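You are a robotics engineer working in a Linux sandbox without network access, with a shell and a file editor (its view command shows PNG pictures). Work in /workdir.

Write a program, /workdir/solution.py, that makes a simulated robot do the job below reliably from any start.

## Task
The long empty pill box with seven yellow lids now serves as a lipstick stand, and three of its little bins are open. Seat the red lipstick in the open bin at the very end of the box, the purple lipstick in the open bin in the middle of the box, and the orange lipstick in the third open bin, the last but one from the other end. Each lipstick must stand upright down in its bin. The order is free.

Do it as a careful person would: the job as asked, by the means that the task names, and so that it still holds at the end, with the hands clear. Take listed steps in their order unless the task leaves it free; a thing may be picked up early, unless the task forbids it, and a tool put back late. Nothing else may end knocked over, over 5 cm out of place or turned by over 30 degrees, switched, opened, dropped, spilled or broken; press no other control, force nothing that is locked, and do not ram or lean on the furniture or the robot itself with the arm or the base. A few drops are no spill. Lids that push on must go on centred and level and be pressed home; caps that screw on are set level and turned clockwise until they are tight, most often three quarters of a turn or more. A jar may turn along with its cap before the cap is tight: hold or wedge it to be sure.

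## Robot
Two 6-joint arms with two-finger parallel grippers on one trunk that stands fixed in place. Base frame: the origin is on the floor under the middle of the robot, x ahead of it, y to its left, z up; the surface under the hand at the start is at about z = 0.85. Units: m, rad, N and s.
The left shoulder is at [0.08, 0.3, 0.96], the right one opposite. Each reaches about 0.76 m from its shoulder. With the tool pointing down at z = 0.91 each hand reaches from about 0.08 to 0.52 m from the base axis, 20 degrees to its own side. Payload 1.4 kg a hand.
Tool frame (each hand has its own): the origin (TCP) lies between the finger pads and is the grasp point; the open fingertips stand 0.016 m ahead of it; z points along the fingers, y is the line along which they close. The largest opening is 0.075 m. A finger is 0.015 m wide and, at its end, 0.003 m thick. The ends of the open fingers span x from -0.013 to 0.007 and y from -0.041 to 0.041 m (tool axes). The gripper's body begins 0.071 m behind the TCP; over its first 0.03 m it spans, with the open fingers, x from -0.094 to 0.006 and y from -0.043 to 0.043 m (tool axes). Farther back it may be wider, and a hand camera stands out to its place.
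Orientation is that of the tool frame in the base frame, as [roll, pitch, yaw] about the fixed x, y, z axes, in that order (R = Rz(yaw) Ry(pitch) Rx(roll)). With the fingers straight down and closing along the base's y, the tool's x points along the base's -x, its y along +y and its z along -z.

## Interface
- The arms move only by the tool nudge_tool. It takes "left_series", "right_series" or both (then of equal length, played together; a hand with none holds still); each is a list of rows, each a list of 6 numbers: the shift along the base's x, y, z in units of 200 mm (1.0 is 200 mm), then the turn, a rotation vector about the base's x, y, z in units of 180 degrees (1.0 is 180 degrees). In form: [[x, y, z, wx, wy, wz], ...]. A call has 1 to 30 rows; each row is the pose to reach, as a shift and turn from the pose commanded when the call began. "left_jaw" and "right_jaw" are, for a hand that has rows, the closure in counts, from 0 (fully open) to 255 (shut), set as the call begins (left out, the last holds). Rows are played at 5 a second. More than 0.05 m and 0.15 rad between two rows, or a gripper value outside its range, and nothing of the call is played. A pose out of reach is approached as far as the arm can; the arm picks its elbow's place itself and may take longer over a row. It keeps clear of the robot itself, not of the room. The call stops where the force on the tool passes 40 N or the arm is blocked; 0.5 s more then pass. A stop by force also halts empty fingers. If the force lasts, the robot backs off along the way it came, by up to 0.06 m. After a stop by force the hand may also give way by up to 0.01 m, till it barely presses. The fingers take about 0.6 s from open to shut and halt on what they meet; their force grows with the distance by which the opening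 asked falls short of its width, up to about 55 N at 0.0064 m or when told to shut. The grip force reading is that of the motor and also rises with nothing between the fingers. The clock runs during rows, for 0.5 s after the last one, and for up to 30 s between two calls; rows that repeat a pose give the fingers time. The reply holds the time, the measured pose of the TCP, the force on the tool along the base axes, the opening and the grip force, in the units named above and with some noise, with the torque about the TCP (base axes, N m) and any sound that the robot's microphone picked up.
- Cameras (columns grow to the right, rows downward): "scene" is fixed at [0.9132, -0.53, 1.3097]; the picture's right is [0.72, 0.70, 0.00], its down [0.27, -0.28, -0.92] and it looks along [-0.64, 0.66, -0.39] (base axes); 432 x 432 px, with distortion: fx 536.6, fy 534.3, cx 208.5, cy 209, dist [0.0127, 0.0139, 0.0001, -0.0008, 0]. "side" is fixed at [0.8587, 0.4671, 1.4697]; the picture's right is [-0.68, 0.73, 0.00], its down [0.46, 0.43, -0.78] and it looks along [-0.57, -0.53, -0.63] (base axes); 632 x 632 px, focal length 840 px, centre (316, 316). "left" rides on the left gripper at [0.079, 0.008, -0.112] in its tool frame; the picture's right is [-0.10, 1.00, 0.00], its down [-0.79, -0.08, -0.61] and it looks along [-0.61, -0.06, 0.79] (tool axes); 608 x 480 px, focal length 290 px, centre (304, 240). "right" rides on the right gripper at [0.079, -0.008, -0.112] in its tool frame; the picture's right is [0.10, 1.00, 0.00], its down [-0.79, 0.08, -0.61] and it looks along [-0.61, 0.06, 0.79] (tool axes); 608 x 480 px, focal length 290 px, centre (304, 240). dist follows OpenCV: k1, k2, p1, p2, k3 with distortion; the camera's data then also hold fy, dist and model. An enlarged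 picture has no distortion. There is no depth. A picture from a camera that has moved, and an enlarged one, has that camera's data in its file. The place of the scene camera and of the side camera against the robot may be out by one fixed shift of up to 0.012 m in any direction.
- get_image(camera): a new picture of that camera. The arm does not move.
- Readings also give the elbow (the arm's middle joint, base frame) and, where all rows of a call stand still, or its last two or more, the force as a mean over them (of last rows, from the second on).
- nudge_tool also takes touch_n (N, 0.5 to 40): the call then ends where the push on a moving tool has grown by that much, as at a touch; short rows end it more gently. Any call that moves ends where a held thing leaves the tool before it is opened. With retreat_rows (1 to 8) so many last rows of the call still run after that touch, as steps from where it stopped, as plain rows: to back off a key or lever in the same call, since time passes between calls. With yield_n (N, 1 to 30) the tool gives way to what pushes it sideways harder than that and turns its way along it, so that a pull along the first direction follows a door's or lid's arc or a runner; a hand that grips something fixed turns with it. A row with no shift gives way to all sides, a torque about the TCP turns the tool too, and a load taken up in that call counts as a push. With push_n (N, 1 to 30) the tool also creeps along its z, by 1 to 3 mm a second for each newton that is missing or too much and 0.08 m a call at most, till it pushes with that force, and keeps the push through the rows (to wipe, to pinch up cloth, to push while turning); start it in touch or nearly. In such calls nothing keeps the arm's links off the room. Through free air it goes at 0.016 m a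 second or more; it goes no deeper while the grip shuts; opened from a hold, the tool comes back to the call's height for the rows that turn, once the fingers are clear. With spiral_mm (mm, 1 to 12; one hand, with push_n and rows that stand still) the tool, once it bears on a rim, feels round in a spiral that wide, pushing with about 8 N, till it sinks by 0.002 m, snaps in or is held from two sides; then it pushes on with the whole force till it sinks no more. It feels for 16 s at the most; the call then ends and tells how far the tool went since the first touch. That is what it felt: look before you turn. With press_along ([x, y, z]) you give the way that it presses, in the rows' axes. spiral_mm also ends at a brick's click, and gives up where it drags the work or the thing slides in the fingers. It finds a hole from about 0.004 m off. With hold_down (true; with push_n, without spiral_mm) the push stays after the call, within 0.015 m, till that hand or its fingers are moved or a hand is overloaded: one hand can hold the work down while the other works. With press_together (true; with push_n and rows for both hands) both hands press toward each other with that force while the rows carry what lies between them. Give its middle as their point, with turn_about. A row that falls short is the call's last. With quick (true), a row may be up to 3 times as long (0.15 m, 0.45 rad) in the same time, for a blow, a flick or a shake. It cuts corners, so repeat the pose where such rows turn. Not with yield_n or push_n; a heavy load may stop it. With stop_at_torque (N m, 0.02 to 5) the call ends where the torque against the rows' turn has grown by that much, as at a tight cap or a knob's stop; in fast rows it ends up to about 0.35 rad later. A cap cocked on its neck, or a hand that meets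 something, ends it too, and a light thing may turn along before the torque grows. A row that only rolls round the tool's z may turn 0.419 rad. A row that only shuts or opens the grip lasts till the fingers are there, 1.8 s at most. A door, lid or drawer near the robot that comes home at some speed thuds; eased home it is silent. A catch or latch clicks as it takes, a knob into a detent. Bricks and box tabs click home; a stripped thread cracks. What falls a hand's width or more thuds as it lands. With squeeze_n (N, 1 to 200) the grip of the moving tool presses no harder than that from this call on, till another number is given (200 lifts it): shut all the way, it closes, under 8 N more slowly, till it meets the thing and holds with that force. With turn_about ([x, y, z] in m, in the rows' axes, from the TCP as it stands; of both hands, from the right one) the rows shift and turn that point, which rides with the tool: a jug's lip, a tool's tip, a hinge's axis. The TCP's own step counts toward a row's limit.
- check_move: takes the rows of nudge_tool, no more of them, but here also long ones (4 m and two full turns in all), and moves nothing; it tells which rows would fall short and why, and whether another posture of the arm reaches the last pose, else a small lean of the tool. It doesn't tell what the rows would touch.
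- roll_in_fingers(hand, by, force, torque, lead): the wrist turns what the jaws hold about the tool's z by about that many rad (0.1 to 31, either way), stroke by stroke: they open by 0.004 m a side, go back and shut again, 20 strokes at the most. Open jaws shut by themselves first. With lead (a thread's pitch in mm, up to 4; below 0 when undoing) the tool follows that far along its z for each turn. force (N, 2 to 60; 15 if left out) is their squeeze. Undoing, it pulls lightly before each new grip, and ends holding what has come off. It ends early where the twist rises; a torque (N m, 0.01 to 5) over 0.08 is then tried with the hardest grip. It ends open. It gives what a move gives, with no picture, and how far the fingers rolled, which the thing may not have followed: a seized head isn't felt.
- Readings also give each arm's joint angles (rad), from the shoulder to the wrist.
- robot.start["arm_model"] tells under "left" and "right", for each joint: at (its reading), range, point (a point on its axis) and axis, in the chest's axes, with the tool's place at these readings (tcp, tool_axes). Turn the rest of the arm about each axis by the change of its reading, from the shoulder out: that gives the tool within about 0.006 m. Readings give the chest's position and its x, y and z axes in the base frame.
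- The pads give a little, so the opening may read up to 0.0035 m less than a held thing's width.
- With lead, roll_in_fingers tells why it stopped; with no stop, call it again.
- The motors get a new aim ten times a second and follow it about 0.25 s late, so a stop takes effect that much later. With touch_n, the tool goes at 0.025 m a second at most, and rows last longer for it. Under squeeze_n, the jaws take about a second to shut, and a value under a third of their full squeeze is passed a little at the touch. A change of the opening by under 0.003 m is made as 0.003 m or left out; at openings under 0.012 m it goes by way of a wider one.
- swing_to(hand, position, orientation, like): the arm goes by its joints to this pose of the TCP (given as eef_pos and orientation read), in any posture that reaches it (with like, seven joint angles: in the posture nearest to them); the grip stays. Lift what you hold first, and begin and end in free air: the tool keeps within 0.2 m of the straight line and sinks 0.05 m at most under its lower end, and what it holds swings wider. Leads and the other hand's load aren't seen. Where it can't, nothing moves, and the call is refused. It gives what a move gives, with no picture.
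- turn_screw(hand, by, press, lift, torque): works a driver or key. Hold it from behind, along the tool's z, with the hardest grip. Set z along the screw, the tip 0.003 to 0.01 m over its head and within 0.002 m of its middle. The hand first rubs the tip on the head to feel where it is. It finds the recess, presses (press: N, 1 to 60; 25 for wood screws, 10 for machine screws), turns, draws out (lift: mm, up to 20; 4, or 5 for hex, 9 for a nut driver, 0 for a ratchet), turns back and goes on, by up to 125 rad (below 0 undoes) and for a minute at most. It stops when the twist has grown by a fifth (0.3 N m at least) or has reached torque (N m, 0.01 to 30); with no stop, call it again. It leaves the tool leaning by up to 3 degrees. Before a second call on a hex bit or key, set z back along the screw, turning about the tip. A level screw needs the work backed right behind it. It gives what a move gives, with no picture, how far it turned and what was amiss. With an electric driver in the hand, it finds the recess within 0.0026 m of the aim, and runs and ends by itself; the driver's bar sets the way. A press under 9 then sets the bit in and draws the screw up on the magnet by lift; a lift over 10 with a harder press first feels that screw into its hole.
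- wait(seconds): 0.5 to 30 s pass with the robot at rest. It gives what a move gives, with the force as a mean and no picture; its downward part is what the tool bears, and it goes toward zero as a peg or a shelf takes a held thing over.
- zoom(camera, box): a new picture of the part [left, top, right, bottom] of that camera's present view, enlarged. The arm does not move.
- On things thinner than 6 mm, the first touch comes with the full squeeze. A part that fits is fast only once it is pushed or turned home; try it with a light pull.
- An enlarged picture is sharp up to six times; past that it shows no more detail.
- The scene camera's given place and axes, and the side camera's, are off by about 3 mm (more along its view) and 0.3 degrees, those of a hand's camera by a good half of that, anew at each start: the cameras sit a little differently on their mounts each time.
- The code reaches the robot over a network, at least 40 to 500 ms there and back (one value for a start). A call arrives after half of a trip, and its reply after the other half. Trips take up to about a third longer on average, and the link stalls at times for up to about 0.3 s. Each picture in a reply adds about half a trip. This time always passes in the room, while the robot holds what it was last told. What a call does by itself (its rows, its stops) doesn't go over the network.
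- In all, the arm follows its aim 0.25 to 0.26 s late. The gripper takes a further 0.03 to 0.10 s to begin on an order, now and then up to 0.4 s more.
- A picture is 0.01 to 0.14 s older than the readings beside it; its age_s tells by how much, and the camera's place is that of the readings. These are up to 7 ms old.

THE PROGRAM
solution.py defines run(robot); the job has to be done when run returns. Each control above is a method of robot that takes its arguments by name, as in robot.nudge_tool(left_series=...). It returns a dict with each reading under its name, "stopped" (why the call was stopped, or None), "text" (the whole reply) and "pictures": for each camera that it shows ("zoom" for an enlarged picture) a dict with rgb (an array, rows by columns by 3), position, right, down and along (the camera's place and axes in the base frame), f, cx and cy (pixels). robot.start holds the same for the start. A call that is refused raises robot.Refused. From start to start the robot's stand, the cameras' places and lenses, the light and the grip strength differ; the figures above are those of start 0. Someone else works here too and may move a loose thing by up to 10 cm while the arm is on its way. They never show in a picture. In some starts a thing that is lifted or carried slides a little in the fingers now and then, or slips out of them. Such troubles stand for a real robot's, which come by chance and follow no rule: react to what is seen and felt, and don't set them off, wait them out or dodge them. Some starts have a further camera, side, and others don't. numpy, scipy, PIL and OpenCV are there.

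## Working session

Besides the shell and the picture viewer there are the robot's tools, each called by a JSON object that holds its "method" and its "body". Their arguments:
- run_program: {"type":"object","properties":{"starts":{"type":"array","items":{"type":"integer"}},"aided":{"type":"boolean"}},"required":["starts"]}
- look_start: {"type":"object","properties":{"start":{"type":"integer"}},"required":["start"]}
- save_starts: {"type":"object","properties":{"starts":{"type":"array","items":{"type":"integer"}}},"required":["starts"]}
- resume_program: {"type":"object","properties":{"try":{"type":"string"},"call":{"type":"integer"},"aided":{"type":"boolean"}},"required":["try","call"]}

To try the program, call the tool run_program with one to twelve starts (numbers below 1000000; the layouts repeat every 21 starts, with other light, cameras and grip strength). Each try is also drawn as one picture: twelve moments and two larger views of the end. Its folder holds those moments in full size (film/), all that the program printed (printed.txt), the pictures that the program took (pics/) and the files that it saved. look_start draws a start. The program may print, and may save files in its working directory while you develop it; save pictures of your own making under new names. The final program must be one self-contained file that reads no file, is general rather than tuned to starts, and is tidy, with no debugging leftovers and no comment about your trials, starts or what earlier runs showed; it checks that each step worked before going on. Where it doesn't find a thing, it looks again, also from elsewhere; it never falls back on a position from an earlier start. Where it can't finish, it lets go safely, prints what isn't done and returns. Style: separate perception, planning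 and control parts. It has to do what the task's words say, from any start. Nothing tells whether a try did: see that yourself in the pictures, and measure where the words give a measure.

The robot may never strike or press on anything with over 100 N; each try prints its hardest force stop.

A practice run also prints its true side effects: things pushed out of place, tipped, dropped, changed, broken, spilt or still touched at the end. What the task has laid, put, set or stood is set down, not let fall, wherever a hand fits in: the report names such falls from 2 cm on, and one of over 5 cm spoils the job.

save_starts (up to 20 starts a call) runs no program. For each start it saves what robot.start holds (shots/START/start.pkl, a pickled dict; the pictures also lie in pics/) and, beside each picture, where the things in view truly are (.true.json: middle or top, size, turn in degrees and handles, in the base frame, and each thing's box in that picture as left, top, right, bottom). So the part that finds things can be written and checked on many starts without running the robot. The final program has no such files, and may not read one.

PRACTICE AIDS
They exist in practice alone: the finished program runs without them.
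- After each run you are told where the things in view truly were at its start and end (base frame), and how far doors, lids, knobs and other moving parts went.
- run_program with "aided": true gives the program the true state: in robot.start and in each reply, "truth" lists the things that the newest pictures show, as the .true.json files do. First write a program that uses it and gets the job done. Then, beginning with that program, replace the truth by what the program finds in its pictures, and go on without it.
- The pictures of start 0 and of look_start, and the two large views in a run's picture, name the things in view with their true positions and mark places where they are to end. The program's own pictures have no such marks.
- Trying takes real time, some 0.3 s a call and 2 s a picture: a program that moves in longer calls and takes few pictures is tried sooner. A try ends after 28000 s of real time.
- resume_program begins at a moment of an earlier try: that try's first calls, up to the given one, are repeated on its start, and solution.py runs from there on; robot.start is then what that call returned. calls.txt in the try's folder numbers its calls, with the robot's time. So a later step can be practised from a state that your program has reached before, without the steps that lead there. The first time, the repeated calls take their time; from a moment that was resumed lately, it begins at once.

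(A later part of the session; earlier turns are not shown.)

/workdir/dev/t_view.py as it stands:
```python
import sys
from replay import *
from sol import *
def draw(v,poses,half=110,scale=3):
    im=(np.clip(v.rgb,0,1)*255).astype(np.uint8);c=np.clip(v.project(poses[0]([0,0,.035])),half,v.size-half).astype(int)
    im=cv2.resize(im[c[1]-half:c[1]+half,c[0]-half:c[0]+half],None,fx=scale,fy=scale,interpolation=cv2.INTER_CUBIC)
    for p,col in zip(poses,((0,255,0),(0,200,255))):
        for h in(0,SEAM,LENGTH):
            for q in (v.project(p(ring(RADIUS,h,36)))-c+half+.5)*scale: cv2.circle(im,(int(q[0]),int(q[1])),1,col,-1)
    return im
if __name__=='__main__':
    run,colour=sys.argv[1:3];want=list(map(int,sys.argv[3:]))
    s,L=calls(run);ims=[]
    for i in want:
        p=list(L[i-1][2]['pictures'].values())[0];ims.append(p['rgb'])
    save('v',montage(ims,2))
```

```bash
cd /workdir/dev; sed -n 480,930p sol.py
```

```text
    onward = unit(pose.z - sight * (sight @ pose.z))
    end = pose([0, 0, LENGTH]) + (RADIUS * abs(sight @ pose.z) + blur + 0.001) * onward
    runs_on = (view.lookup("dull", view.project(end + np.outer([0, 0.002, 0.004], onward))) > 0.4).mean()
    return min(coloured / 0.9, 1) * min(capped / 0.8, 1) * (1 - 0.2 * runs_on) * own / max(near, 1)


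def fit_lipstick(view, colour, guess, stiffness, box, gripped_at=None):
    """Refine a guess of a lipstick; returns its pose and how well that fits (0 to 1)."""
    widest = int(np.clip(0.8 * RADIUS * view.f / max(view.depth(guess.p), 0.05), 4, 40))
    reaches = [widest, widest, widest, (widest + 3) // 2, (widest + 9) // 4, 3, 3]
    pose, agree = fit_outline(view, lambda at: lipstick_outline(view, colour, at, box, gripped_at),
                              guess, stiffness, reaches)
    return guess.redirected(pose.z, pose.p), lipstick_match(view, colour, pose, box) * np.sqrt(agree)


def clarity(view, pose):
    """How plainly a lipstick shows its colours (0.25 to 1): seen end-on, its side mirrors the room."""
    sight = unit(pose([0, 0, SEAM]) - view.camera.p)
    return np.interp(np.linalg.norm(np.cross(sight, pose.z)), (0.25, 0.7), (0.25, 1))


def floor_under(pose, box):
    """The height of the counter, or of a bin's floor, under a lipstick's foot."""
    return TABLE_Z + BIN_FLOOR * (box is not None and box.covers(pose.p))


def plausibility(pose, box, play):
    """Less than 1 for a lipstick that sinks into the floor by more than the camera's play explains."""
    sunk = floor_under(pose, box) - pose(tube(0, LENGTH))[:, 2].min()
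    return 1 - 0.2 * ramp(sunk - 0.001 * play ** 2, 0.002, 0.006)


def blobs(view, colour):
    """Middle and area of each patch of a colour."""
    mask = cv2.morphologyEx((view.colours[colour] > 0.5).astype(np.uint8), cv2.MORPH_CLOSE,
                            np.ones((3, 3), np.uint8))
    _, _, stats, middles = cv2.connectedComponentsWithStats(mask)
    return [blob for blob in zip(middles[1:], stats[1:, cv2.CC_STAT_AREA]) if blob[1] >= 12]


def directions(tilts, count):
    """Unit vectors at these tilts from the vertical (degrees), evenly spread in heading."""
    return np.array([np.sin(tilt) * heading(angle) + np.cos(tilt) * UP for tilt in np.radians(tilts)
                     for angle in np.arange(count) * 2 * np.pi / count])


def guess_lipsticks(view, colour, axes, heights, count):
    """Likely poses with one of these axes and the middle of the base at one of these heights."""
    middles = []
    for (pixel, area), z in product(blobs(view, colour), heights):
        middle = view.at_height(pixel, TABLE_Z + z)
        if in_workspace(middle) and 6e-5 < area * (view.depth(middle) / view.f) ** 2 < 13e-4:
            middles.append(middle)
    if not middles:
        return []
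    middles, axes = np.repeat(middles, len(axes), axis=0), np.tile(axes, (len(middles), 1))
    sight = unit(middles - view.camera.p)
    aside = unit(np.cross(axes, sight) + 1e-9)
    onward = np.cross(sight, aside)

    def share(name, along, offsets=(0.0,)):
        return np.mean([view.lookup(name, view.project(middles + a * axes + offset))
                        for a in along for offset in offsets], axis=0)

    beside = (0.016 * aside, -0.016 * aside)
    scores = (share(colour, (-0.008, 0, 0.008)) + share("dull", (0.026, 0.036, 0.046, 0.054))
              - share(colour, (0,), beside) - 0.4 * share("dull", (0.03, 0.05), beside)
              - 0.2 * share("dull", (LENGTH - SEAM / 2,), (0.014 * onward,)))
    chosen = best_apart(scores, np.hstack([middles, 0.03 * axes]), count, 0.015)
    return [pose_along(axes[i], middles[i] - axes[i] * SEAM / 2) for i in chosen if scores[i] > 0.7]


def find_lipstick(view, colour, box, play, expected=None, enough=0.85):
    """A lipstick's pose and its fit, or None and 0; play is the doubt in the camera's tilt (degrees).

    The plainest explanation that fits well enough is taken: as expected, seated, standing, lying
    or leaning.
    """
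    resting = stiffness_of([0.05, 0.05, 0.0005 * play ** 2], [play, play, 30])
    free = stiffness_of([0.05, 0.05, 0.008], 20)
    seats = [box.seat(name) for name in BIN_OF] if box is not None else []
    explanations = [
        (resting, lambda: [seat for seat in seats if view.lookup(
            colour, view.project(seat(ring(RADIUS / 2, SEAM - 0.004)))).max() > 0.5]),
        (resting, lambda: guess_lipsticks(view, colour, UP[None], [SEAM / 2], 2)),
        (resting, lambda: guess_lipsticks(view, colour, directions([90], 24), [RADIUS], 3)),
        (free, lambda: guess_lipsticks(view, colour, directions([15, 35, 55, 75, 90, 110], 16),
                                       [0.018, 0.034], 4)),
    ]
    best, best_fit = None, 0.0
    if expected is not None:
        pose, fit = fit_lipstick(view, colour, settled(expected, box), resting, box)
        if fit > 0.55 * clarity(view, pose):
            best, best_fit = pose, min(fit / clarity(view, pose), 1)
    for stiffness, guesses in explanations:
        if best_fit > enough:
            break
        to_beat = max(0.55, best_fit + 0.08)
        for guess in guesses():
            pose, fit = fit_lipstick(view, colour, guess, stiffness, box)
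            fit *= plausibility(pose, box, play)
            if fit > to_beat:
                best, best_fit, to_beat = pose, fit, fit
    return best, best_fit


def find_held(view, colour, expected, tool, box):
    """The pose of a lipstick in the fingers, where it may have slid or swung; None if it is not seen."""
    swings = range(-2, 3) if clarity(view, expected) > 0.5 else [0]
    best, to_beat = None, 0.55
    for slide, swing in sorted(product(range(-3, 3), swings), key=np.linalg.norm):
        R = turn(0.25 * swing * tool.R[:, 1])
        guess = Pose(R, tool.p - R @ tool.p) @ expected.shifted(0.008 * slide * expected.z)
        stiffness = stiffness_of([0.002, 0.002, 0.02], 3, guess.R)
        pose, fit = fit_lipstick(view, colour, guess, stiffness, box, (tool.p - guess.p) @ guess.z)
        if fit > to_beat:
            best, to_beat = pose, fit + 0.03
        if fit > 0.82:
            break
    return best


def triangulate(sightings):
    """The pose that agrees best with sightings (eye, pose, fit), and their support: about 1 for each."""
    def ends(pose):
        return pose([[0, 0, 0], [0, 0, LENGTH]])[..., None]

    def support(pose):
        misses = np.linalg.norm((across @ (ends(pose) - seen))[..., 0], axis=2).max(axis=1)
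        return sum(fit / (1 + (miss / 0.006) ** 2) for (_, _, fit), miss in zip(sightings, misses))

    if not sightings:
        return None, 0.0
    seen = np.array([ends(pose) for _, pose, _ in sightings])
    rays = unit(seen[..., 0] - np.array([eye for eye, _, _ in sightings])[:, None])
    across = np.eye(3) - 0.99 * rays[..., None] * rays[..., None, :]
    poses = [pose for _, pose, _ in sightings]
    for pair in map(list, combinations(range(len(sightings)), 2)):
        foot, top = np.linalg.solve(across[pair].sum(axis=0), (across @ seen)[pair].sum(axis=0))[..., 0]
        poses.append(pose_along(unit(top - foot), (foot + top - LENGTH * unit(top - foot)) / 2))
    best = max(poses, key=support)
    return best, support(best)


def settled(pose, box):
    """The pose made exact where it nearly stands in a bin or on the counter, or nearly lies there."""
    tilt, floor = angle_between(pose.z, UP), floor_under(pose, box)
    if tilt < 9 and abs(pose.p[2] - floor) < 0.009:
        return pose.redirected(UP, [*pose.p[:2], floor])
    if abs(tilt - 90) < 9 and abs(pose([0, 0, LENGTH / 2])[2] - TABLE_Z - RADIUS) < 0.009:
        return pose.redirected(unit(pose.z * [1, 1, 0]), [*pose.p[:2], TABLE_Z + RADIUS])
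    return pose


def shows_whole(view, pose, shape):
    """Whether a lipstick lies wholly in the picture, clear of the spheres of a shape."""
    pixels = view.project(pose(tube(0, LENGTH, RADIUS + 0.002)))
    shape = shape[view.depth(shape[:, :3]) > 0.03]
    widths = (shape[:, 3] + 0.005) * view.f / view.depth(shape[:, :3])
    gaps = np.linalg.norm(pixels[:, None] - view.project(shape[:, :3]), axis=2)
    return view.contains(pixels, 3).all() and np.all(gaps > widths)


def levelling(box, pivot):
    """The correction, turning about pivot, that puts a box as it was seen level on the counter."""
    R = turn_between(box.pose.z, UP)
    turned = Pose(R, pivot - R @ pivot)
    return turned.shifted((TABLE_Z - turned(box.pose.p)[2]) * UP)


class Scene:
    """What is known of the box, the lipsticks at rest, free spots and tool poses that have failed."""

    def __init__(self):
        self.box, self.lipsticks, self.spots, self.failures = None, {}, [], []

    def move_box(self, box):
        """Take in a new sighting of the box; what stands in it goes along."""
        for colour, pose in self.lipsticks.items():
            if self.box is not None and self.box.covers(pose.p):
                self.lipsticks[colour] = box.pose @ self.box.pose.inverse() @ pose
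        self.box = box

    def note(self, colour, pose):
        """Take in where a lipstick rests; None if that is not known."""
        self.lipsticks.pop(colour, None)
        if pose is not None:
            self.lipsticks[colour] = settled(pose, self.box)

    def is_seated(self, colour):
        if colour not in self.lipsticks or self.box is None:
            return False
        off = self.box.seat(colour).inverse() @ self.lipsticks[colour]
        return np.all(np.abs(off.p) < [0.015, 0.010, 0.001]) and angle_between(off.z, UP) < 1

    def farthest(self):
        """How far ahead the known things reach."""
        points = [pose.p for pose in self.lipsticks.values()]
        if self.box is not None:
            points += list(np.concatenate(self.box.lids()))
        return max(point[0] for point in points or [WORK_MIDDLE])

    def note_spots(self):
        """Where lipsticks stand on the counter, and just beside, there is room to set one down."""
        for pose in self.lipsticks.values():
            if np.allclose([pose.z[2], pose.p[2]], [1, TABLE_Z]):
                for nearer, aside in product((0, 0.035), (0, -0.06, 0.06)):
                    spot = pose.p + [-nearer, aside, 0]
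                    if all(np.linalg.norm(spot - other) > 0.03 for other in self.spots):
                        self.spots.append(spot)



# ----------------------------------------------------------------------------------------------
# Planning
# ----------------------------------------------------------------------------------------------

GRIP_HEIGHT = 0.052  # on the cap, so that the fingers stay well above the lids
FULL, WIDE, NARROW = 0.075, 0.050, 0.034  # openings of the fingers
HOVER = 0.044  # of a carried lipstick over where it rests
STANDOFF = 0.10  # the hand comes in and backs out this far along its fingers
JOINT_RESERVE = np.array([0.06, 0.06, 0.4, 0.06, 0.06, 0.06])  # rad kept from each joint's stops


class Kinematics:
    """An arm's joints, from the robot's own description; works on many postures at once."""

    def __init__(self, model, chest):
        used = np.linalg.norm(model["axis"], axis=1) > 0.5
        self.rest = np.array(model["at"])[used]
        self.low, self.high = np.array(model["range"])[used].T + [JOINT_RESERVE, -JOINT_RESERVE]
        self.axes = unit(np.array(model["axis"])[used]) @ chest.R.T
        self.points = chest(np.array(model["point"])[used])
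        tool_axes = Rotation.from_matrix(np.transpose(model["tool_axes"])).as_matrix()
        self.tool = chest @ Pose(tool_axes, np.array(model["tcp"]))

    def forward(self, postures):
        """Tool axes, tool places and Jacobians for rows of joint angles."""
        R, p = np.tile(np.eye(3), (len(postures), 1, 1)), np.zeros((len(postures), 3))
        axes, points = [], []
        for axis, point, angles in zip(self.axes, self.points, (postures - self.rest).T):
            axes.append(R @ axis)
            points.append(R @ point + p)
            R = R @ turn(angles[:, None] * axis)
            p = points[-1] - R @ point
        tcp = R @ self.tool.p + p
        columns = [np.hstack([np.cross(a, tcp - c), a]) for a, c in zip(axes, points)]
        return R @ self.tool.R, tcp, np.stack(columns, axis=2)

    def poses(self, postures):
        R, p, _ = self.forward(np.atleast_2d(postures))
        return [Pose(*placement) for placement in zip(R, p)]

    def solve(self, poses):
        """The nearest joint angles for each pose, and their room (rad; -1 if out of reach)."""
        goal_R, goal_p = np.array([pose.R for pose in poses]), np.array([pose.p for pose in poses])
        postures = np.tile(self.rest, (len(poses), 1))
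        weights = np.array([1, 1, 1, 0.2, 0.2, 0.2])
        for damping in np.geomspace(3e-3, 1e-6, 24):
            R, p, jacobian = self.forward(postures)
            error = np.hstack([goal_p - p, turn_of(goal_R @ R.transpose(0, 2, 1))]) * weights
            if np.abs(error).max() < 1e-6:
                break
            jacobian = jacobian * weights[:, None]
            pull = (error[:, None] @ jacobian)[:, 0]
            jacobian = jacobian * np.where(pull < 0, postures > self.low, postures < self.high)[:, None]
            across = jacobian.transpose(0, 2, 1)
            step = np.linalg.solve(across @ jacobian + damping * np.eye(6), across @ error[..., None])
            postures = np.clip(postures + np.clip(step[..., 0], -0.4, 0.4), self.low, self.high)
        room = np.minimum(postures - self.low, self.high - postures).min(axis=1)
        return postures, np.where(np.linalg.norm(error, axis=1) < 5e-4, room, -1.0)


def hand_shape(opening, grip=None):
    """Spheres (x, y, z, radius in the tool frame) that fill the hand, its camera and what it grips."""
    # Sections of a finger: z, least x, greatest x and thickness.
    finger = ((0.0145, -0.006, 0.001, 0.003), (0.008, -0.011, 0.005, 0.004),
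              (-0.005, -0.017, 0.004, 0.007), (-0.025, -0.030, 0.001, 0.012),
              (-0.045, -0.047, -0.002, 0.018), (-0.060, -0.080, -0.005, 0.024))
    fingers = [(x, side * (opening + thickness) / 2, z, thickness / 2)
               for z, low, high, thickness in finger
               for x in np.linspace(low, high, 3) for side in (1, -1)]
    palm = [(x, y, -0.086, 0.016) for x in np.linspace(-0.08, -0.008, 4) for y in (-0.028, 0, 0.028)]
    wrist = [(-0.045, 0, z, 0.036) for z in np.linspace(-0.12, -0.24, 5)] + [(-0.083, 0, -0.11, 0.02)]
    camera = [(x, 0, -0.13, 0.008) for x in np.linspace(0, 0.07, 6)] + [(0.085, 0, -0.122, 0.025)]
    load = [] if grip is None else list(lipstick_shape(grip.inverse()))
    return np.array(fingers + palm + wrist + camera + load)


def lipstick_shape(pose):
    middles = pose(np.linspace(RADIUS, LENGTH - RADIUS, 5)[:, None] * UP)
    return np.column_stack([middles, np.full(len(middles), RADIUS + 0.002)])


def obstacles(scene, but):
    """The box and all lipsticks but one as rounded blocks: (pose, low corner, high corner, radius)."""
    blocks = [(pose, [0, 0, 0.005], [0, 0, LENGTH - 0.005], RADIUS)
              for colour, pose in scene.lipsticks.items() if colour != but]
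    if scene.box is not None:
        front = HINGE[0] + LID_SPAN[0]
        blocks.append((scene.box.pose, [front, -BOX_HALF[1], 0], [*BOX_HALF, LID_TOP], 0))
        blocks += [(scene.box.hinge(index, True), [LID_SPAN[0], -LID_WIDTH / 2, -0.001],
                    [0, LID_WIDTH / 2, 0.002], 0) for index in BIN_OF.values()]
    return blocks


def clearances(scene, poses, shape, but):
    """How far each sphere, at each pose, stays above the counter and from the obstacles."""
    R, p = np.array([pose.R for pose in poses]), np.array([pose.p for pose in poses])
    points = shape[:, :3] @ R.transpose(0, 2, 1) + p[:, None]
    heights = points[..., 2] - TABLE_Z
    # What lies behind the box and the lipsticks is not surveyed, so the hand keeps out of there.
    gaps = np.maximum(scene.farthest() + 0.04 - points[..., 0], heights - 0.22)
    for pose, low, high, radius in obstacles(scene, but):
        local = pose.inverse()(points)
        gaps = np.minimum(gaps, np.linalg.norm(local - np.clip(local, low, high), axis=-1) - radius)
    return heights - shape[:, 3], gaps - shape[:, 3]


def grip_at(lean, depth, height=GRIP_HEIGHT):
    """The tool's pose in a lipstick's frame, with the fingers on its sides.

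    The fingers lean this far (degrees) from the way down the lipstick; a positive lean has the
    camera on the foot's side.  The TCP stops short of the lipstick's axis by depth.
    """
    return Pose(turn([0, np.radians(180 - lean), 0]), np.array([-np.sign(lean) * depth, 0, height]))


def grips_for(pose):
    """Lists of grips with their opening: by the cap, else lower down, else end to end."""
    depth = 0.0 if angle_between(pose.z, UP) < 30 else 0.009
    for height, opening in zip((GRIP_HEIGHT, GRIP_HEIGHT, 0.035, 0.018), (WIDE, NARROW, NARROW, NARROW)):
        yield [grip_at(lean, depth, height) for lean in range(-140, 141, 5)], opening
    across = turn([[np.pi / 2, 0, 0], [-np.pi / 2, 0, 0]])
    yield [Pose(R, LENGTH / 2 * UP - R @ [-0.006, 0, 0.016]) for R in across], FULL


def spun(pose, step=10):
    """The pose in all its turns about its own z."""
    return [Pose(pose.R @ R, pose.p) for R in turn(np.radians(np.arange(0, 360, step))[:, None] * UP)]


def backed(tool, distance):
    """The tool's pose drawn back along its fingers."""
    return tool.shifted(-distance * tool.z)


def keeps_failing(scene, tool):
    """Whether two picks have already gone wrong with the tool at about this pose."""
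    offsets = [failed.inverse() @ tool for failed in scene.failures]
    return sum(np.linalg.norm(off.p) < 0.02 and np.linalg.norm(turn_of(off.R)) < 0.4
               for off in offsets) >= 2


@dataclass
class Reach:
    """One way for a hand to hold a lipstick that is at rest."""
    hand: "Hand"
    resting: Pose
    grip: Pose
    opening: float
    score: float


def reaches(scene, hand, colour, restings, grip, opening):
    """The ways to hold a lipstick at any of these poses with this grip, the best first."""
    if not restings:
        return []
    tools = [resting @ grip for resting in restings]
    swept = np.vstack([hand_shape(opening) - [0, 0, back, 0] for back in (0, 0.025, 0.05)])
    above, apart = clearances(scene, tools, swept, colour)
    fingertips = swept[:, 3] < 0.004
    above, apart = np.where(fingertips, 8 * above, above).min(axis=1), apart.min(axis=1)
    clear = [i for i in np.flatnonzero((above > 0.005) & (apart > 0.002))
             if not keeps_failing(scene, tools[i])]
    if not clear:
        return []
    tools = [tools[i] for i in clear]
    postures, room = hand.solve(tools + [backed(tool, STANDOFF) for tool in tools]
                                + [tool.shifted(HOVER * UP) for tool in tools])
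    room = room.reshape(3, -1).min(axis=0)
    wrist_bend = np.square(postures[:len(tools), -2:] - [np.pi / 2, 0]).sum(axis=1)
    askew = np.array([1 - (tool.R[:, 1] @ scene.box.pose.R[:, 1]) ** 2 for tool in tools])
    steep = np.array([(tool.z[2] + 0.7) ** 2 for tool in tools])
    scores = (1.5 * ramp(room, 0, 0.5) + ramp(above[clear], 0, 0.025) + ramp(apart[clear], 0, 0.015)
              - 0.15 * wrist_bend - 0.2 * askew - steep)
    return [Reach(hand, restings[clear[k]], grip, opening, scores[k])
            for k in np.argsort(-scores) if room[k] > 0.02]


def destinations(scene, hands, colour):
    """Lists of poses to put a lipstick: in its bin, else standing, else lying handy to be stood up."""
    def roomy(poses):
        shape = lipstick_shape(pose_along(UP, np.zeros(3)))
        return [pose for pose in poses if clearances(scene, [pose], shape, colour)[1].min() > 0.025]

    seat = scene.box.seat(colour)
    taken = any(np.linalg.norm(lipstick_shape(pose)[:, :2] - seat.p[:2], axis=1).min() < 0.02
                for other, pose in scene.lipsticks.items() if other != colour)
    yield [] if taken else spun(seat)
    standing = roomy(pose_along(UP, spot) for spot in scene.spots)
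    yield [turned for pose in standing for turned in spun(pose, 15)]
    lying = roomy(pose_along(axis, spot + RADIUS * UP - axis * LENGTH / 2)
                  for spot in scene.spots for axis in directions([90], 24))
    lying = [spun(pose, 180)[1] for pose in lying]
    handy = [reach.resting for hand in hands
             for reach in reaches(scene, hand, colour, lying, grip_at(-50, 0.009), WIDE)]
    yield [turned for pose in handy for turned in spun(pose, 45)]


def plan_pick(scene, hands, colour):
    """How to take a lipstick so that it can be put at the best destination; None if there is no way."""
    pose = pose_along(scene.lipsticks[colour].z, scene.lipsticks[colour].p)
    for grips, opening in grips_for(pose):
        picks = [found[0] for hand, grip in product(hands, grips)
                 if (found := reaches(scene, hand, colour, spun(pose), grip, opening))]
        for restings in destinations(scene, hands, colour) if picks else ():
            pairs = [(pick.score + puts[0].score, pick) for pick in picks
                     if (puts := reaches(scene, pick.hand, colour, restings, pick.grip, opening))]
            if pairs:
                return max(pairs, key=lambda pair: pair[0])[1]
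    return None


def plan_put(scene, hands, hand, colour, grip):
    """Where and how to put the lipstick that a hand holds; None if there is no way."""
    by_ends = abs(grip.R[2, 1]) > 0.7
    for restings in destinations(scene, hands, colour):
        for opening in (FULL,) if by_ends else (WIDE, NARROW):
            if puts := reaches(scene, hand, colour, restings, grip, opening):
                return puts[0]
    return None


def plan_path(scene, hand, goal, shape):
    """Poses that take a shape on the hand to the goal, rising no more than it takes to pass clear."""
    def gap(poses):
        return min(each.min() for each in clearances(scene, poses, shape, None))

    ends = [hand.pose, goal]
    wanted = min(0.02, gap(ends) - 0.003)
    best, best_gap = None, -np.inf
    for level in TABLE_Z + np.array([0, 0.11, 0.14, 0.18, 0.23]):
        raised = [pose.shifted(max(level - pose.p[2], 0) * UP) for pose in ends]
        corners = hand.solve([ends[0], *raised, ends[1]])[0]
        path = hand.poses(np.vstack([np.linspace(a, b, 2 + int(np.abs(b - a).max() / 0.06))[1:]
                                     for a, b in zip(corners, corners[1:])]))
        if gap(path) > best_gap:
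            best, best_gap = path, gap(path)
        if best_gap > wanted:
            break
```

```bash
cd /workdir/dev; sed -n 930,1380p sol.py
```

```text
            break
    return best


def facing(target, lean, azimuth, distance):
    """The tool's pose when it points at a target from some distance, its camera underneath."""
    R = turn(np.radians(azimuth) * UP) @ turn([0, np.radians(180 - lean), 0])
    return backed(Pose(R, np.asarray(target, float)), distance)


# ----------------------------------------------------------------------------------------------
# Control
# ----------------------------------------------------------------------------------------------

SQUEEZE = 15  # N
FAST, SLOW = 0.025, 0.007  # m a row
# By how much (rad) each joint trails its command when it turns down, and when it turns up.
JOINT_LAG = np.array([[-4, -14.5, -9.5, -10, -6.5, -6], [4, 10, 5.5, 5.5, 7, 6]]) / 1000


class Mishap(Exception):
    """A step did not go as planned."""


def subdivided(poses, shift, angle):
    """The poses after the first, with more between so that no step is longer than these."""
    steps = []
    for a, b in zip(poses, poses[1:]):
        move, rotation = b.p - a.p, turn_of(b.R @ a.R.T)
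        count = int(max(np.linalg.norm(move) / shift, np.linalg.norm(rotation) / angle)) + 1
        steps += [Pose(turn(rotation * share) @ a.R, a.p + move * share)
                  for share in np.arange(1, count + 1) / count]
    return steps


class Hand:
    """One arm.  Its poses are true ones: the readings, plus the error that its camera has shown."""

    def __init__(self, robot, side):
        self.robot, self.side = robot, side
        self.outward = 1 if side == "left" else -1
        chest = Pose(np.transpose(robot.start["chest axes"]), np.array(robot.start["chest position"]))
        self.kinematics = Kinematics(robot.start["arm_model"][side], chest)
        self.error_turn, self.error_shift = np.eye(3), np.zeros(3)
        self.take_readings(robot.start)
        self.aim, self.is_shut = self.reading, False

    def take_readings(self, reply):
        self.reading = Pose(Rotation.from_euler("xyz", reply[f"{self.side}_orientation"]).as_matrix(),
                            np.array(reply[f"{self.side}_eef_pos"]))
        self.opening = reply[f"{self.side}_opening"]

    def as_true(self, reading):
        return Pose(self.error_turn @ reading.R, reading.p + self.error_shift)

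    def as_read(self, pose):
        return Pose(self.error_turn.T @ pose.R, pose.p - self.error_shift)

    @property
    def pose(self):
        return self.as_true(self.reading)

    def correct(self, correction):
        """Take in that the hand truly is where this correction puts it."""
        true = correction @ self.pose
        self.error_turn, self.error_shift = true.R @ self.reading.R.T, true.p - self.reading.p

    def solve(self, poses):
        return self.kinematics.solve([self.as_read(pose) for pose in poses])

    def poses(self, postures):
        return [self.as_true(pose) for pose in self.kinematics.poses(postures)]

    def look(self):
        view = View(self.robot.get_image(camera=self.side)["pictures"][self.side])
        view.camera = self.pose @ self.reading.inverse() @ view.camera
        return view

    def play(self, aims, **options):
        """Command these poses (as read) one after the other."""
        aims = subdivided([self.aim] + aims, 0.045, 0.14)
        for first in range(0, len(aims), 30):
            batch = aims[first:first + 30]
            rows = [np.r_[(aim.p - self.aim.p) / 0.2, turn_of(aim.R @ self.aim.R.T) / np.pi].tolist()
                    for aim in batch]
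            try:
                reply = self.robot.nudge_tool(**{f"{self.side}_series": rows}, **options)
            except self.robot.Refused as refusal:
                raise Mishap(f"a move was refused: {refusal}") from refusal
            self.take_readings(reply)
            if reply["stopped"] or "out of reach" in reply["text"]:
                self.aim = self.reading
                raise Mishap(reply["stopped"] or "a pose is out of reach")
            self.aim = batch[-1]

    def follow(self, path, speed):
        """Go along a path, leading each joint by what its friction holds it back."""
        steps = subdivided([self.reading] + [self.as_read(pose) for pose in path], speed, 0.09)
        aimed, *postures = self.kinematics.solve([self.aim, self.reading] + steps)[0]
        lead, leading = aimed - postures[0], []
        for posture, motion in zip(postures, np.diff(postures, axis=0, append=postures[-1:])):
            lead = np.clip(lead + 3 * motion, *JOINT_LAG)
            leading.append(posture + lead)
        self.play(self.kinematics.poses(leading + leading[-1:]))

    def nudge(self, shift):
        self.play([self.aim.shifted(shift)] * 2)

    def relax(self):
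        """Stop pressing on whatever the hand has met."""
        self.play([self.reading] * 2)

    def go_to(self, goal):
        """Go straight to a pose nearby and work off what the arm falls short; False if it is held up."""
        last_gap = np.inf
        for _ in range(5):
            miss, twist = goal.p - self.pose.p, turn_of(goal.R @ self.pose.R.T)
            gap = np.linalg.norm(miss)
            if gap > max(0.005, last_gap - 0.001):
                self.relax()
                return False
            if gap > 0.005 or np.linalg.norm(twist) > 0.03:
                self.follow([goal], SLOW)
            elif np.any(np.abs(miss) > [0.002, 0.0012, 0.004]):
                self.nudge(miss)
            else:
                break
            last_gap = gap
        return True

    def lower_to(self, height, beyond):
        """Go down to a height and on by up to beyond, in small steps, until something bears the load."""
        self.rise(height + 0.01 - self.pose.p[2])
        lowest, lag = height - beyond, self.pose.p[2] - self.aim.p[2]
        while self.pose.p[2] > lowest + 0.001 and self.pose.p[2] - self.aim.p[2] < lag + 0.011:
            self.nudge(-np.clip(self.pose.p[2] - lowest, 0.002, 0.005) * UP)
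        self.relax()

    def rise(self, by):
        self.follow([self.pose.shifted(by * UP)], SLOW)

    def open_to(self, opening):
        self.is_shut = False
        self.play([self.aim] * 5, **{f"{self.side}_jaw": round(255 * (1 - opening / FULL))})

    def shut(self):
        self.is_shut = True
        self.play([self.aim] * 7, squeeze_n=SQUEEZE, **{f"{self.side}_jaw": 255})

    @property
    def holds(self):
        """Whether the fingers are shut on a lipstick, across it or end to end."""
        return self.is_shut and any(abs(self.opening - width) < 0.0055 for width in (2 * RADIUS, LENGTH))


# ----------------------------------------------------------------------------------------------
# The job
# ----------------------------------------------------------------------------------------------

FIXED_PLAY, FINE_PLAY, ROUGH_PLAY = 0.3, 0.8, 4.0  # doubt in a camera's tilt (degrees)
LOOKOUTS = ((-0.03, 0.0), (-0.03, 0.2), (-0.13, 0.1))  # places to look at: before and beside the box
MOST_TRIES = 12  # at each lipstick
IMPASSE_COST = 3  # tries forfeited when there is nothing to try


class Impasse(Mishap):
    """There is nothing to try as things stand."""


class Job:
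    """Puts perception, planning and control together, and checks each step by sight."""

    def __init__(self, robot):
        self.robot = robot
        self.hands = [Hand(robot, side) for side in ("left", "right")]
        self.fixed_cameras = [name for name in ("scene", "side") if name in robot.start["pictures"]]
        self.scene = Scene()
        self.last_pick = None

    def undone(self):
        return [colour for colour in BIN_OF if not self.scene.is_seated(colour)]

    # Looking

    def look(self, hand):
        """A hand's view, levelled by the box where that shows, and the play that is left in it."""
        view = hand.look()
        box = find_box(view, ROUGH_PLAY, self.scene.box)
        if box is None:
            return view, ROUGH_PLAY
        correction = levelling(box, hand.pose.p)
        hand.correct(correction)
        view.camera = correction @ view.camera
        self.scene.move_box(Box(correction @ box.pose, box.way))
        return view, FINE_PLAY

    def clear_sightings(self, hand, view, play, colours, grip=None):
        """Colour, pose and fit of each of these lipsticks that a hand's levelled view shows clearly."""
        shape = hand_shape(hand.opening, grip)
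        shape[:, :3] = hand.pose(shape[:, :3])
        for colour in colours if play == FINE_PLAY else ():
            expected = self.scene.lipsticks.get(colour)
            pose, fit = find_lipstick(view, colour, self.scene.box, play, expected)
            if fit > 0.7 and shows_whole(view, pose, shape):
                yield colour, pose, fit

    def note_others(self, hand, view, play, but, grip=None):
        """Keep up with the other lipsticks that are not yet seated."""
        others = [colour for colour in self.undone() if colour != but]
        for colour, pose, _ in self.clear_sightings(hand, view, play, others, grip):
            self.scene.note(colour, pose)

    def look_from(self, hand, target, distance):
        """Bring one hand's camera to bear on a place, with the other hand out of the way."""
        self.park(but=hand)
        self.travel(hand, facing(target, 45, -20 * hand.outward, distance))

    def views_around(self):
        """Views with their play and their hand: one of each camera, then more from other places."""
        for name in self.fixed_cameras:
            yield View(self.robot.get_image(camera=name)["pictures"][name]), FIXED_PLAY, None
        for hand in self.hands:
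            yield hand.look(), ROUGH_PLAY, hand
        for (ahead, aside), hand in product(LOOKOUTS, self.hands):
            middle = WORK_MIDDLE if self.scene.box is None else self.scene.box.pose.p
            self.look_from(hand, middle + [ahead, aside * hand.outward, 0], 0.19)
            yield hand.look(), ROUGH_PLAY, hand

    def survey(self, colours):
        """Look around until the box and these lipsticks are found, and tie the hands to the box."""
        anchored, sightings = False, {colour: [] for colour in colours}
        for count, (view, play, hand) in enumerate(self.views_around(), 1):
            box = find_box(view, play, self.scene.box)
            if box is not None:
                if not anchored:
                    pivot = box.pose.p if hand is None else hand.pose.p
                    self.scene.move_box(Box(levelling(box, pivot) @ box.pose, box.way))
                    anchored = True
                correction = self.scene.box.pose @ box.pose.inverse()
                view.camera, play = correction @ view.camera, min(play, FINE_PLAY)
                if hand is not None:
                    hand.correct(correction)
            for colour, seen in sightings.items():
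                pose, fit = find_lipstick(view, colour, self.scene.box, play)
                if fit > 0.65:
                    seen.append((view.camera.p, pose, fit))
            found = {colour: triangulate(seen) for colour, seen in sightings.items()}
            if (anchored and count >= len(self.fixed_cameras + self.hands)
                    and all(support > 1.25 for _, support in found.values())):
                break
        if not anchored:
            raise Impasse("the box is not to be seen")
        for colour, (pose, _) in found.items():
            self.scene.note(colour, pose)
        if not self.scene.spots:
            self.scene.note_spots()

    def inspect(self):
        """Look at the bins from both sides; a lipstick counts as seated only if it is seen so."""
        best_fits = {}
        for hand in self.hands:
            self.look_from(hand, self.scene.box.pose.p + 0.025 * UP, 0.15)
            for colour, pose, fit in self.clear_sightings(hand, *self.look(hand), BIN_OF):
                if fit > best_fits.get(colour, 0):
                    best_fits[colour] = fit
                    self.scene.note(colour, pose)
        for colour in BIN_OF.keys() - best_fits:
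            self.scene.note(colour, None)
        if self.undone():
            raise Mishap(f"not seen seated: {', '.join(self.undone())}")

    # Moving

    def travel(self, hand, goal, grip=None):
        hand.follow(plan_path(self.scene, hand, goal, hand_shape(hand.opening, grip)), FAST)

    def park(self, but=None):
        """Move the hands up to their own sides, where their cameras overlook the counter."""
        for hand in self.hands:
            goal = facing([0.41, 0.29 * hand.outward, TABLE_Z + 0.19], 50, -35 * hand.outward, 0)
            if hand is not but and np.linalg.norm(hand.pose.p - goal.p) > 0.04:
                self.travel(hand, goal)

    def relocate(self, colour, resting, grip, view, play, enough):
        """The pose of the lipstick that a hand is coming in on, as a new view shows it."""
        pose, _ = find_lipstick(view, colour, self.scene.box, max(play, 1.5), resting, enough)
        if pose is None and clarity(view, resting) > 0.6:
            self.scene.note(colour, None)
            raise Mishap(f"the {colour} lipstick is not where it was")
        pose = pose or resting
        self.scene.note(colour, pose)
        axis = self.scene.lipsticks[colour].z
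        seen = resting.redirected(axis, pose.p + grip.p[2] * (pose.z - axis))
        if np.linalg.norm(seen.p - resting.p) > 0.03 or angle_between(seen.z, resting.z) > 15:
            raise Mishap(f"the {colour} lipstick has moved")
        return seen

    def close_in(self, hand, colour, resting, grip):
        """Bring the open fingers round a lipstick by sight; returns where it rests."""
        view, play = self.look(hand)
        self.note_others(hand, view, play, colour)
        resting = self.relocate(colour, resting, grip, view, play, enough=0.85)
        for distance in (0.045, 0, 0, 0, 0):
            goal = backed(resting @ grip, distance)
            if not hand.go_to(goal) and goal.p[2] < TABLE_Z + 0.03:
                # Fingertips that have met the counter are as far round a lying lipstick as they get.
                short = hand.pose.p - goal.p
                if np.all(np.abs(short - 0.008 * UP) < 0.005):
                    return resting.shifted(short[2] * UP)
            resting = self.relocate(colour, resting, grip, hand.look(), play, enough=0.6)
            if np.all(np.abs(hand.pose.inverse()((resting @ grip).p)) < [0.004, 0.0025, 0.004]):
                return resting
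        raise Mishap(f"the fingers do not get round the {colour} lipstick")

    def pick_up(self, colour, reach):
        """Grip a lipstick and lift it; returns the grip."""
        hand, self.last_pick = reach.hand, reach
        hand.open_to(reach.opening)
        self.travel(hand, backed(reach.resting @ reach.grip, STANDOFF))
        grip = self.close_in(hand, colour, reach.resting, reach.grip).inverse() @ hand.pose
        hand.shut()
        self.scene.note(colour, None)
        if not hand.holds:
            raise Mishap(f"the fingers missed the {colour} lipstick")
        hand.rise(HOVER)
        return grip

    def measure_grip(self, hand, colour, grip):
        """Look at the held lipstick and the box; returns the present grip, the view and its play."""
        if not hand.holds:
            raise Mishap(f"the {colour} lipstick has left the fingers")
        view, play = self.look(hand)
        expected = hand.pose @ grip.inverse()
        pose = find_held(view, colour, expected, hand.pose, self.scene.box)
        if pose is not None:
            grip = expected.redirected(pose.z, pose.p).inverse() @ hand.pose
        return grip, view, play

    def lower_into_place(self, hand, colour, grip, resting):
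        """Line the held lipstick up over its place and lower it; returns the grip and if it is down."""
        in_bin = self.scene.box.covers(resting.p)
        on_box = self.scene.box.pose.inverse() @ resting
        for _ in range(6):
            grip, _, play = self.measure_grip(hand, colour, grip)
            if in_bin and play != FINE_PLAY:
                raise Mishap("the box does not show under the hand")
            if in_bin:
                resting = self.scene.box.pose @ on_box
            held = hand.pose @ grip.inverse()
            miss, tilt = resting.p + HOVER * UP - held.p, angle_between(resting.z, held.z)
            if np.linalg.norm(miss[:2]) > 0.025 or tilt > 12:
                return grip, False
            if tilt < 3 and np.all(np.abs(miss[:2]) < ([0.003, 0.002] if in_bin else 0.01)):
                break
            hand.go_to(resting.shifted(HOVER * UP) @ grip)
        else:
            return grip, False
        hand.lower_to((resting @ grip).p[2], -0.001 if in_bin else 0.02)
        grip, _, play = self.measure_grip(hand, colour, grip)
        if (hand.pose @ grip.inverse()).p[2] < resting.p[2] + (0.005 if play == FINE_PLAY else 0.012):
            return grip, True
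        hand.rise(HOVER)
        return grip, False

    def put_down(self, hand, colour, grip):
        """Carry the held lipstick to the best place that its grip allows, and set it down there."""
        for _ in range(5):
            grip, view, play = self.measure_grip(hand, colour, grip)
            self.note_others(hand, view, play, colour, grip)
            reach = plan_put(self.scene, self.hands, hand, colour, grip)
            if reach is None:
                break
            self.travel(hand, reach.resting.shifted(HOVER * UP) @ grip, grip)
            grip, is_down = self.lower_into_place(hand, colour, grip, reach.resting)
            if is_down:
                return self.let_go(hand, colour, reach.opening, hand.pose @ grip.inverse())
        raise Mishap(f"the {colour} lipstick cannot be set down")

    def let_go(self, hand, colour, opening, expected):
        """Open, back out along the fingers and see how the lipstick has been left."""
        hand.open_to(opening)
        hand.follow([backed(hand.pose, STANDOFF)], SLOW)
        view, play = self.look(hand)
        pose, fit = find_lipstick(view, colour, self.scene.box, play, expected)
        if fit < 0.65:
            raise Mishap(f"the {colour} lipstick does not show where it was set down")
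        self.scene.note(colour, pose)

    def clear_hands(self):
        """Put back what a hand still holds, and move both hands out of the way."""
        pick = self.last_pick
        if pick is not None:
            pick.hand.rise(max(TABLE_Z + 0.1 - pick.hand.pose.p[2], 0))
            if pick.hand.holds:
                taken_at = pick.resting @ pick.grip
                self.travel(pick.hand, taken_at.shifted(HOVER * UP), pick.grip)
                pick.hand.lower_to(taken_at.p[2], 0.02)
                pick.hand.open_to(pick.opening)
                pick.hand.follow([backed(pick.hand.pose, STANDOFF)], SLOW)
            self.last_pick = None
        self.park()

    # The whole

    def move(self, colour):
        """Bring a lipstick to its bin, or a step nearer to it."""
        if colour not in self.scene.lipsticks:
            raise Impasse(f"the {colour} lipstick is not to be seen")
        reach = plan_pick(self.scene, self.hands, colour)
        if reach is None:
            raise Impasse(f"there is no way to take the {colour} lipstick")
        self.park(but=reach.hand)
        try:
            grip = self.pick_up(colour, reach)
        except Mishap:
            self.scene.failures.append(reach.resting @ reach.grip)
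            raise
        self.put_down(reach.hand, colour, grip)

    def work(self):
        """Take turns at the lipsticks until all are seen seated; after a mishap, look afresh."""
        tries, surveyed = dict.fromkeys(BIN_OF, 0), False
        while tries[colour := min(self.undone() or BIN_OF, key=tries.get)] < MOST_TRIES:
            tries[colour] += 1
            try:
                if not surveyed:
                    self.clear_hands()
                    self.survey(self.undone())
                    surveyed = True
                if colour in self.undone():
                    self.move(colour)
                if not self.undone():
                    self.inspect()
                    break
            except Mishap as mishap:
                print(f"Looking afresh: {mishap}.")
                if isinstance(mishap, Impasse):
                    tries[colour] += IMPASSE_COST
                surveyed = False
        try:
            self.clear_hands()
        except Mishap as mishap:
            print(f"The hands are not parked: {mishap}.")


def run(robot):
    job = Job(robot)
    job.work()
    undone = job.undone()
    print(f"Not seated: {', '.join(undone)}." if undone else "All three lipsticks stand in their bins.")
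```

```bash
cd /workdir/dev; cat sm.sh; cat wrap.py; cat x_lean.py; cat common.py; cat t_insp.py
```

```text
#!/bin/sh
# short summary of runs
for r in "$@"; do echo "== $r"; grep -E "PICK|PUT|PRINT|noted|Trace|Error" $r/trace.txt | grep -v "dropped" | sed 's/Looking afresh: //; s/op 0.050 //' | cut -c1-125; done


# ---- development only ----
import pickle as _pk, traceback as _tb
_T=[];_LOG=[];_S={'t':0,'truth':None}
def _say(*a): _T.append('%6.1f #%d '%(_S['t'],len(_LOG))+' '.join(str(x) for x in a))
def _f(v,k=1e3): return '['+' '.join('%.1f'%(x*k) for x in v)+']'
class _Proxy:
    def __init__(s,r): s._r=r;s.start=r.start;s.Refused=r.Refused
    def __getattr__(s,n):
        def call(**kw):
            o=getattr(s._r,n)(**kw);c=dict(o)
            if c.get('pictures'): c['pictures']={k:dict(v,rgb=cv2.imencode('.png',v['rgb'])[1]) for k,v in c['pictures'].items()}
            _LOG.append((n,kw,c));_S['t']=o.get('time',_S['t']) or _S['t']
            if o.get('truth'): _S['truth']=o['truth']
            if o.get('stopped'): _say('STOPPED',o['stopped'])
            return o
        return call
def _wrap(owner,name,after,before=None):
    f=owner[name] if isinstance(owner,dict) else getattr(owner,name)
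    def g(*a,**k):
        if before: before(*a,**k)
        r=f(*a,**k)
        if after: after(r,*a,**k)
        return r
    if isinstance(owner,dict): owner[name]=g
    else: setattr(owner,name,g)
def _show(r):
    if r is None: return 'None'
    t=r.resting@r.grip;z=r.grip.z
    return '%s lean %.0f th %.0f az %.0f at %s ax %s op %.3f sc %.2f'%(r.hand.side,np.degrees(np.arctan2(z[0],-z[2])),angle_between(t.z,-UP),np.degrees(np.arctan2(t.z[1],t.z[0])),_f(r.resting.p),_f(r.resting.z,1),r.opening,r.score)
_G=globals()
_wrap(Hand,'follow',lambda r,h,path,speed,**k:_say('  follow',h.side,'to',_f(path[-1].p),'miss',_f(path[-1].p-h.pose.p),_f(turn_of(path[-1].R@h.pose.R.T),57.3),'op %.1f'%(h.opening*1e3)))
_wrap(Hand,'correct',lambda r,h,c:_say('  error',h.side,_f(h.error_shift),_f(turn_of(h.error_turn),57.3)))
_wrap(Hand,'shut',lambda r,h:_say('shut',h.opening))
_wrap(Hand,'relax',lambda r,h:_say('  relax',_f(h.pose.p)))
_wrap(Hand,'lower_to',lambda r,h,z,b:_say('sunk',_f(h.pose.p),'to %.1f'%(z*1e3)))
_wrap(Hand,'nudge',lambda r,h,s,*a:_say('  nudge',_f(s),'at',_f(h.pose.p)))
_wrap(_G,'find_box',lambda r,v,*a:_say('  box',None if r is None else (_f(r.pose.p),_f(turn_of(r.pose.R),57.3),'%.2f'%box_match(v,r))))
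_wrap(_G,'find_lipstick',lambda r,v,c,*a,**k:_say('  lip',c,None if r[0] is None else (_f(r[0].p),_f(r[0].z,57.3),'%.2f'%r[1])))
_wrap(_G,'find_held',lambda r,v,c,e,t,b:_say('  held',c,None if r is None else (_f(r.p),_f(r.z,57.3),'slid',_f(r.p-e.p),'%.1f'%angle_between(r.z,e.z))))
_wrap(_G,'plan_pick',lambda r,s,h,c:_say('PICK',c,_show(r)))
_wrap(_G,'plan_put',lambda r,s,hs,h,c,g:_say('PUT',c,_show(r)))
for _n in('survey','inspect','clear_hands','let_go'):
    _wrap(Job,_n,None,lambda *a,_n=_n,**k:_say(_n.upper()))
_wrap(Job,'survey',lambda r,j,c:[_say('  noted',k,_f(v.p),_f(v.z,1)) for k,v in j.scene.lipsticks.items() if k in c])
_print=print
def print(*a): _say('PRINT',*a);_print('%.0f'%_S['t'],*a)
_run=run
def run(robot):
    try: _run(_Proxy(robot))
    except Exception: _say(_tb.format_exc());_print(_tb.format_exc()[-900:])
    finally:
        open('trace.txt','w').write('\n'.join(_T)+'\n');_pk.dump((robot.start,_LOG),open('log.pkl','wb'))

_lg,_grips,_move=Job.let_go,grips_for,Job.move;_todo={}
def _m(s,colour):
    global grips_for
    if not _todo:
        k=int(s.robot.start['pictures']['scene']['rgb'].sum())
        for i,c in enumerate(BIN_OF): _todo[c]=DIRS[(i+k)%len(DIRS)]
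    if _todo[colour] is not None and np.cos(np.radians(_todo[colour]))<-.5: grips_for=lambda p:[([grip_at(l,0) for l in(25,30,35)],WIDE)]
    try: return _move(s,colour)
    except Impasse:
        if grips_for is not _grips: _todo[colour]=0
        raise
    finally: grips_for=_grips
Job.move=_m
def _l(s,hand,colour,opening,expected):
    if _todo[colour] is not None and s.scene.box.covers(expected.p):
        d=heading(np.radians(_todo[colour]));th=np.radians(28);grip=expected.inverse()@hand.pose;seat=s.scene.box.seat(colour)
        R=turn(np.cross(UP,d)*th)@expected.R
        hand.follow([Pose(R,seat.p-.0065*d+(RADIUS*np.sin(th)+.002)*UP)@grip],.003)
        print('LEAN',colour,_todo[colour]);_todo[colour]=None
    return _lg(s,hand,colour,opening,expected)
Job.let_go=_l
_insp=Job.inspect;_n=[0]
def _w(s):
    s.clear_hands();s.survey(s.undone())
    for c in BIN_OF:
        for _ in range(2):
            try: s.move(c);break
            except Mishap as m: print(m);s.clear_hands();s.survey([c])
    print('believed seated after let_go:',[c for c in BIN_OF if s.scene.is_seated(c)])
    for c in BIN_OF: s.scene.note(c,s.scene.box.seat(c))
    try: s.inspect()
    except Mishap as m: print(m)
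    s.clear_hands();s.survey(list(BIN_OF));print('survey seated:',[c for c in BIN_OF if s.scene.is_seated(c)])
Job.work=_w
DIRS=[0,180,150,-30]
import pickle, json, glob, numpy as np, cv2
def load(n): return pickle.load(open(f'/workdir/shots/{n}/start.pkl','rb'))
def truth(n):
    out={}
    for f in glob.glob(f'/workdir/shots/{n}/pics/*.true.json'):
        for t in json.load(open(f))['things']:
            k=t['name']
            if k=='lipstick cap': k+=str(t['centre'])
            out[k]=t
    return out
def save(name,rgb): cv2.imwrite(f'/workdir/view/{name}.png',np.ascontiguousarray(rgb[:,:,::-1]))
def montage(ims,cols,size=None):
    if size: ims=[cv2.resize(i,size,interpolation=cv2.INTER_AREA) for i in ims]
    while len(ims)%cols: ims.append(np.zeros_like(ims[0]))
    return np.vstack([np.hstack(ims[i:i+cols]) for i in range(0,len(ims),cols)])
def pic(run,name):
    d=json.load(open(f'/workdir/runs/{run}/pics/{name}.json'))
    d={k:(np.array(v) if isinstance(v,list) else v) for k,v in d.items()}
    d['rgb']=cv2.imread(f'/workdir/runs/{run}/pics/{name}.png')[:,:,::-1].copy()
    return d
np.set_printoptions(suppress=True,linewidth=170,precision=4)
def log(run):
    L=pickle.load(open(f'/workdir/runs/{run}/log.pkl','rb'))
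    for e in L:
        if e.get('kind')=='pic': e['pic']['rgb']=cv2.imdecode(e['pic']['rgb'],cv2.IMREAD_UNCHANGED)
    return L
def calls(run):
    s,L=pickle.load(open(f'/workdir/runs/{run}/log.pkl','rb'))
    for n,kw,o in L:
        for p in (o.get('pictures') or {}).values(): p['rgb']=cv2.imdecode(p['rgb'],cv2.IMREAD_UNCHANGED)
    return s,L
from replay import *
from sol import *
from t_view import draw
ims=[]
for run,c,ids in (('020_start78','orange',(81,84,102)),('020_start71','purple',(49,))):
  s,L=calls(run)
  for i in ids:
    p=list(L[i-1][2]['pictures'].values())[0];v=View(p);b=find_box(v,4.)
    k=levelling(b,v.camera.p);v.camera=k@v.camera;b=Box(k@b.pose,b.way)
    q,f=fit_lipstick(v,c,b.seat(c),stiffness_of([.05,.05,.0003],[.8,.8,30]),b)
    q2,f2=find_lipstick(v,c,b,.8)
    print(i,c,b.seat(c).inverse()(q.p),round(f,2),round(lipstick_match(v,c,q,b),2),q2.p,q2.z,round(f2,2))
    m=(np.dstack([v.colours[k] for k in(c,'dull','dull')])).astype(np.float32)
    ims.append(draw(v,[q,q2],half=65,scale=3));v.rgb=m;ims.append(draw(v,[q,q2],half=65,scale=3))
save('v',montage(ims,4))
```

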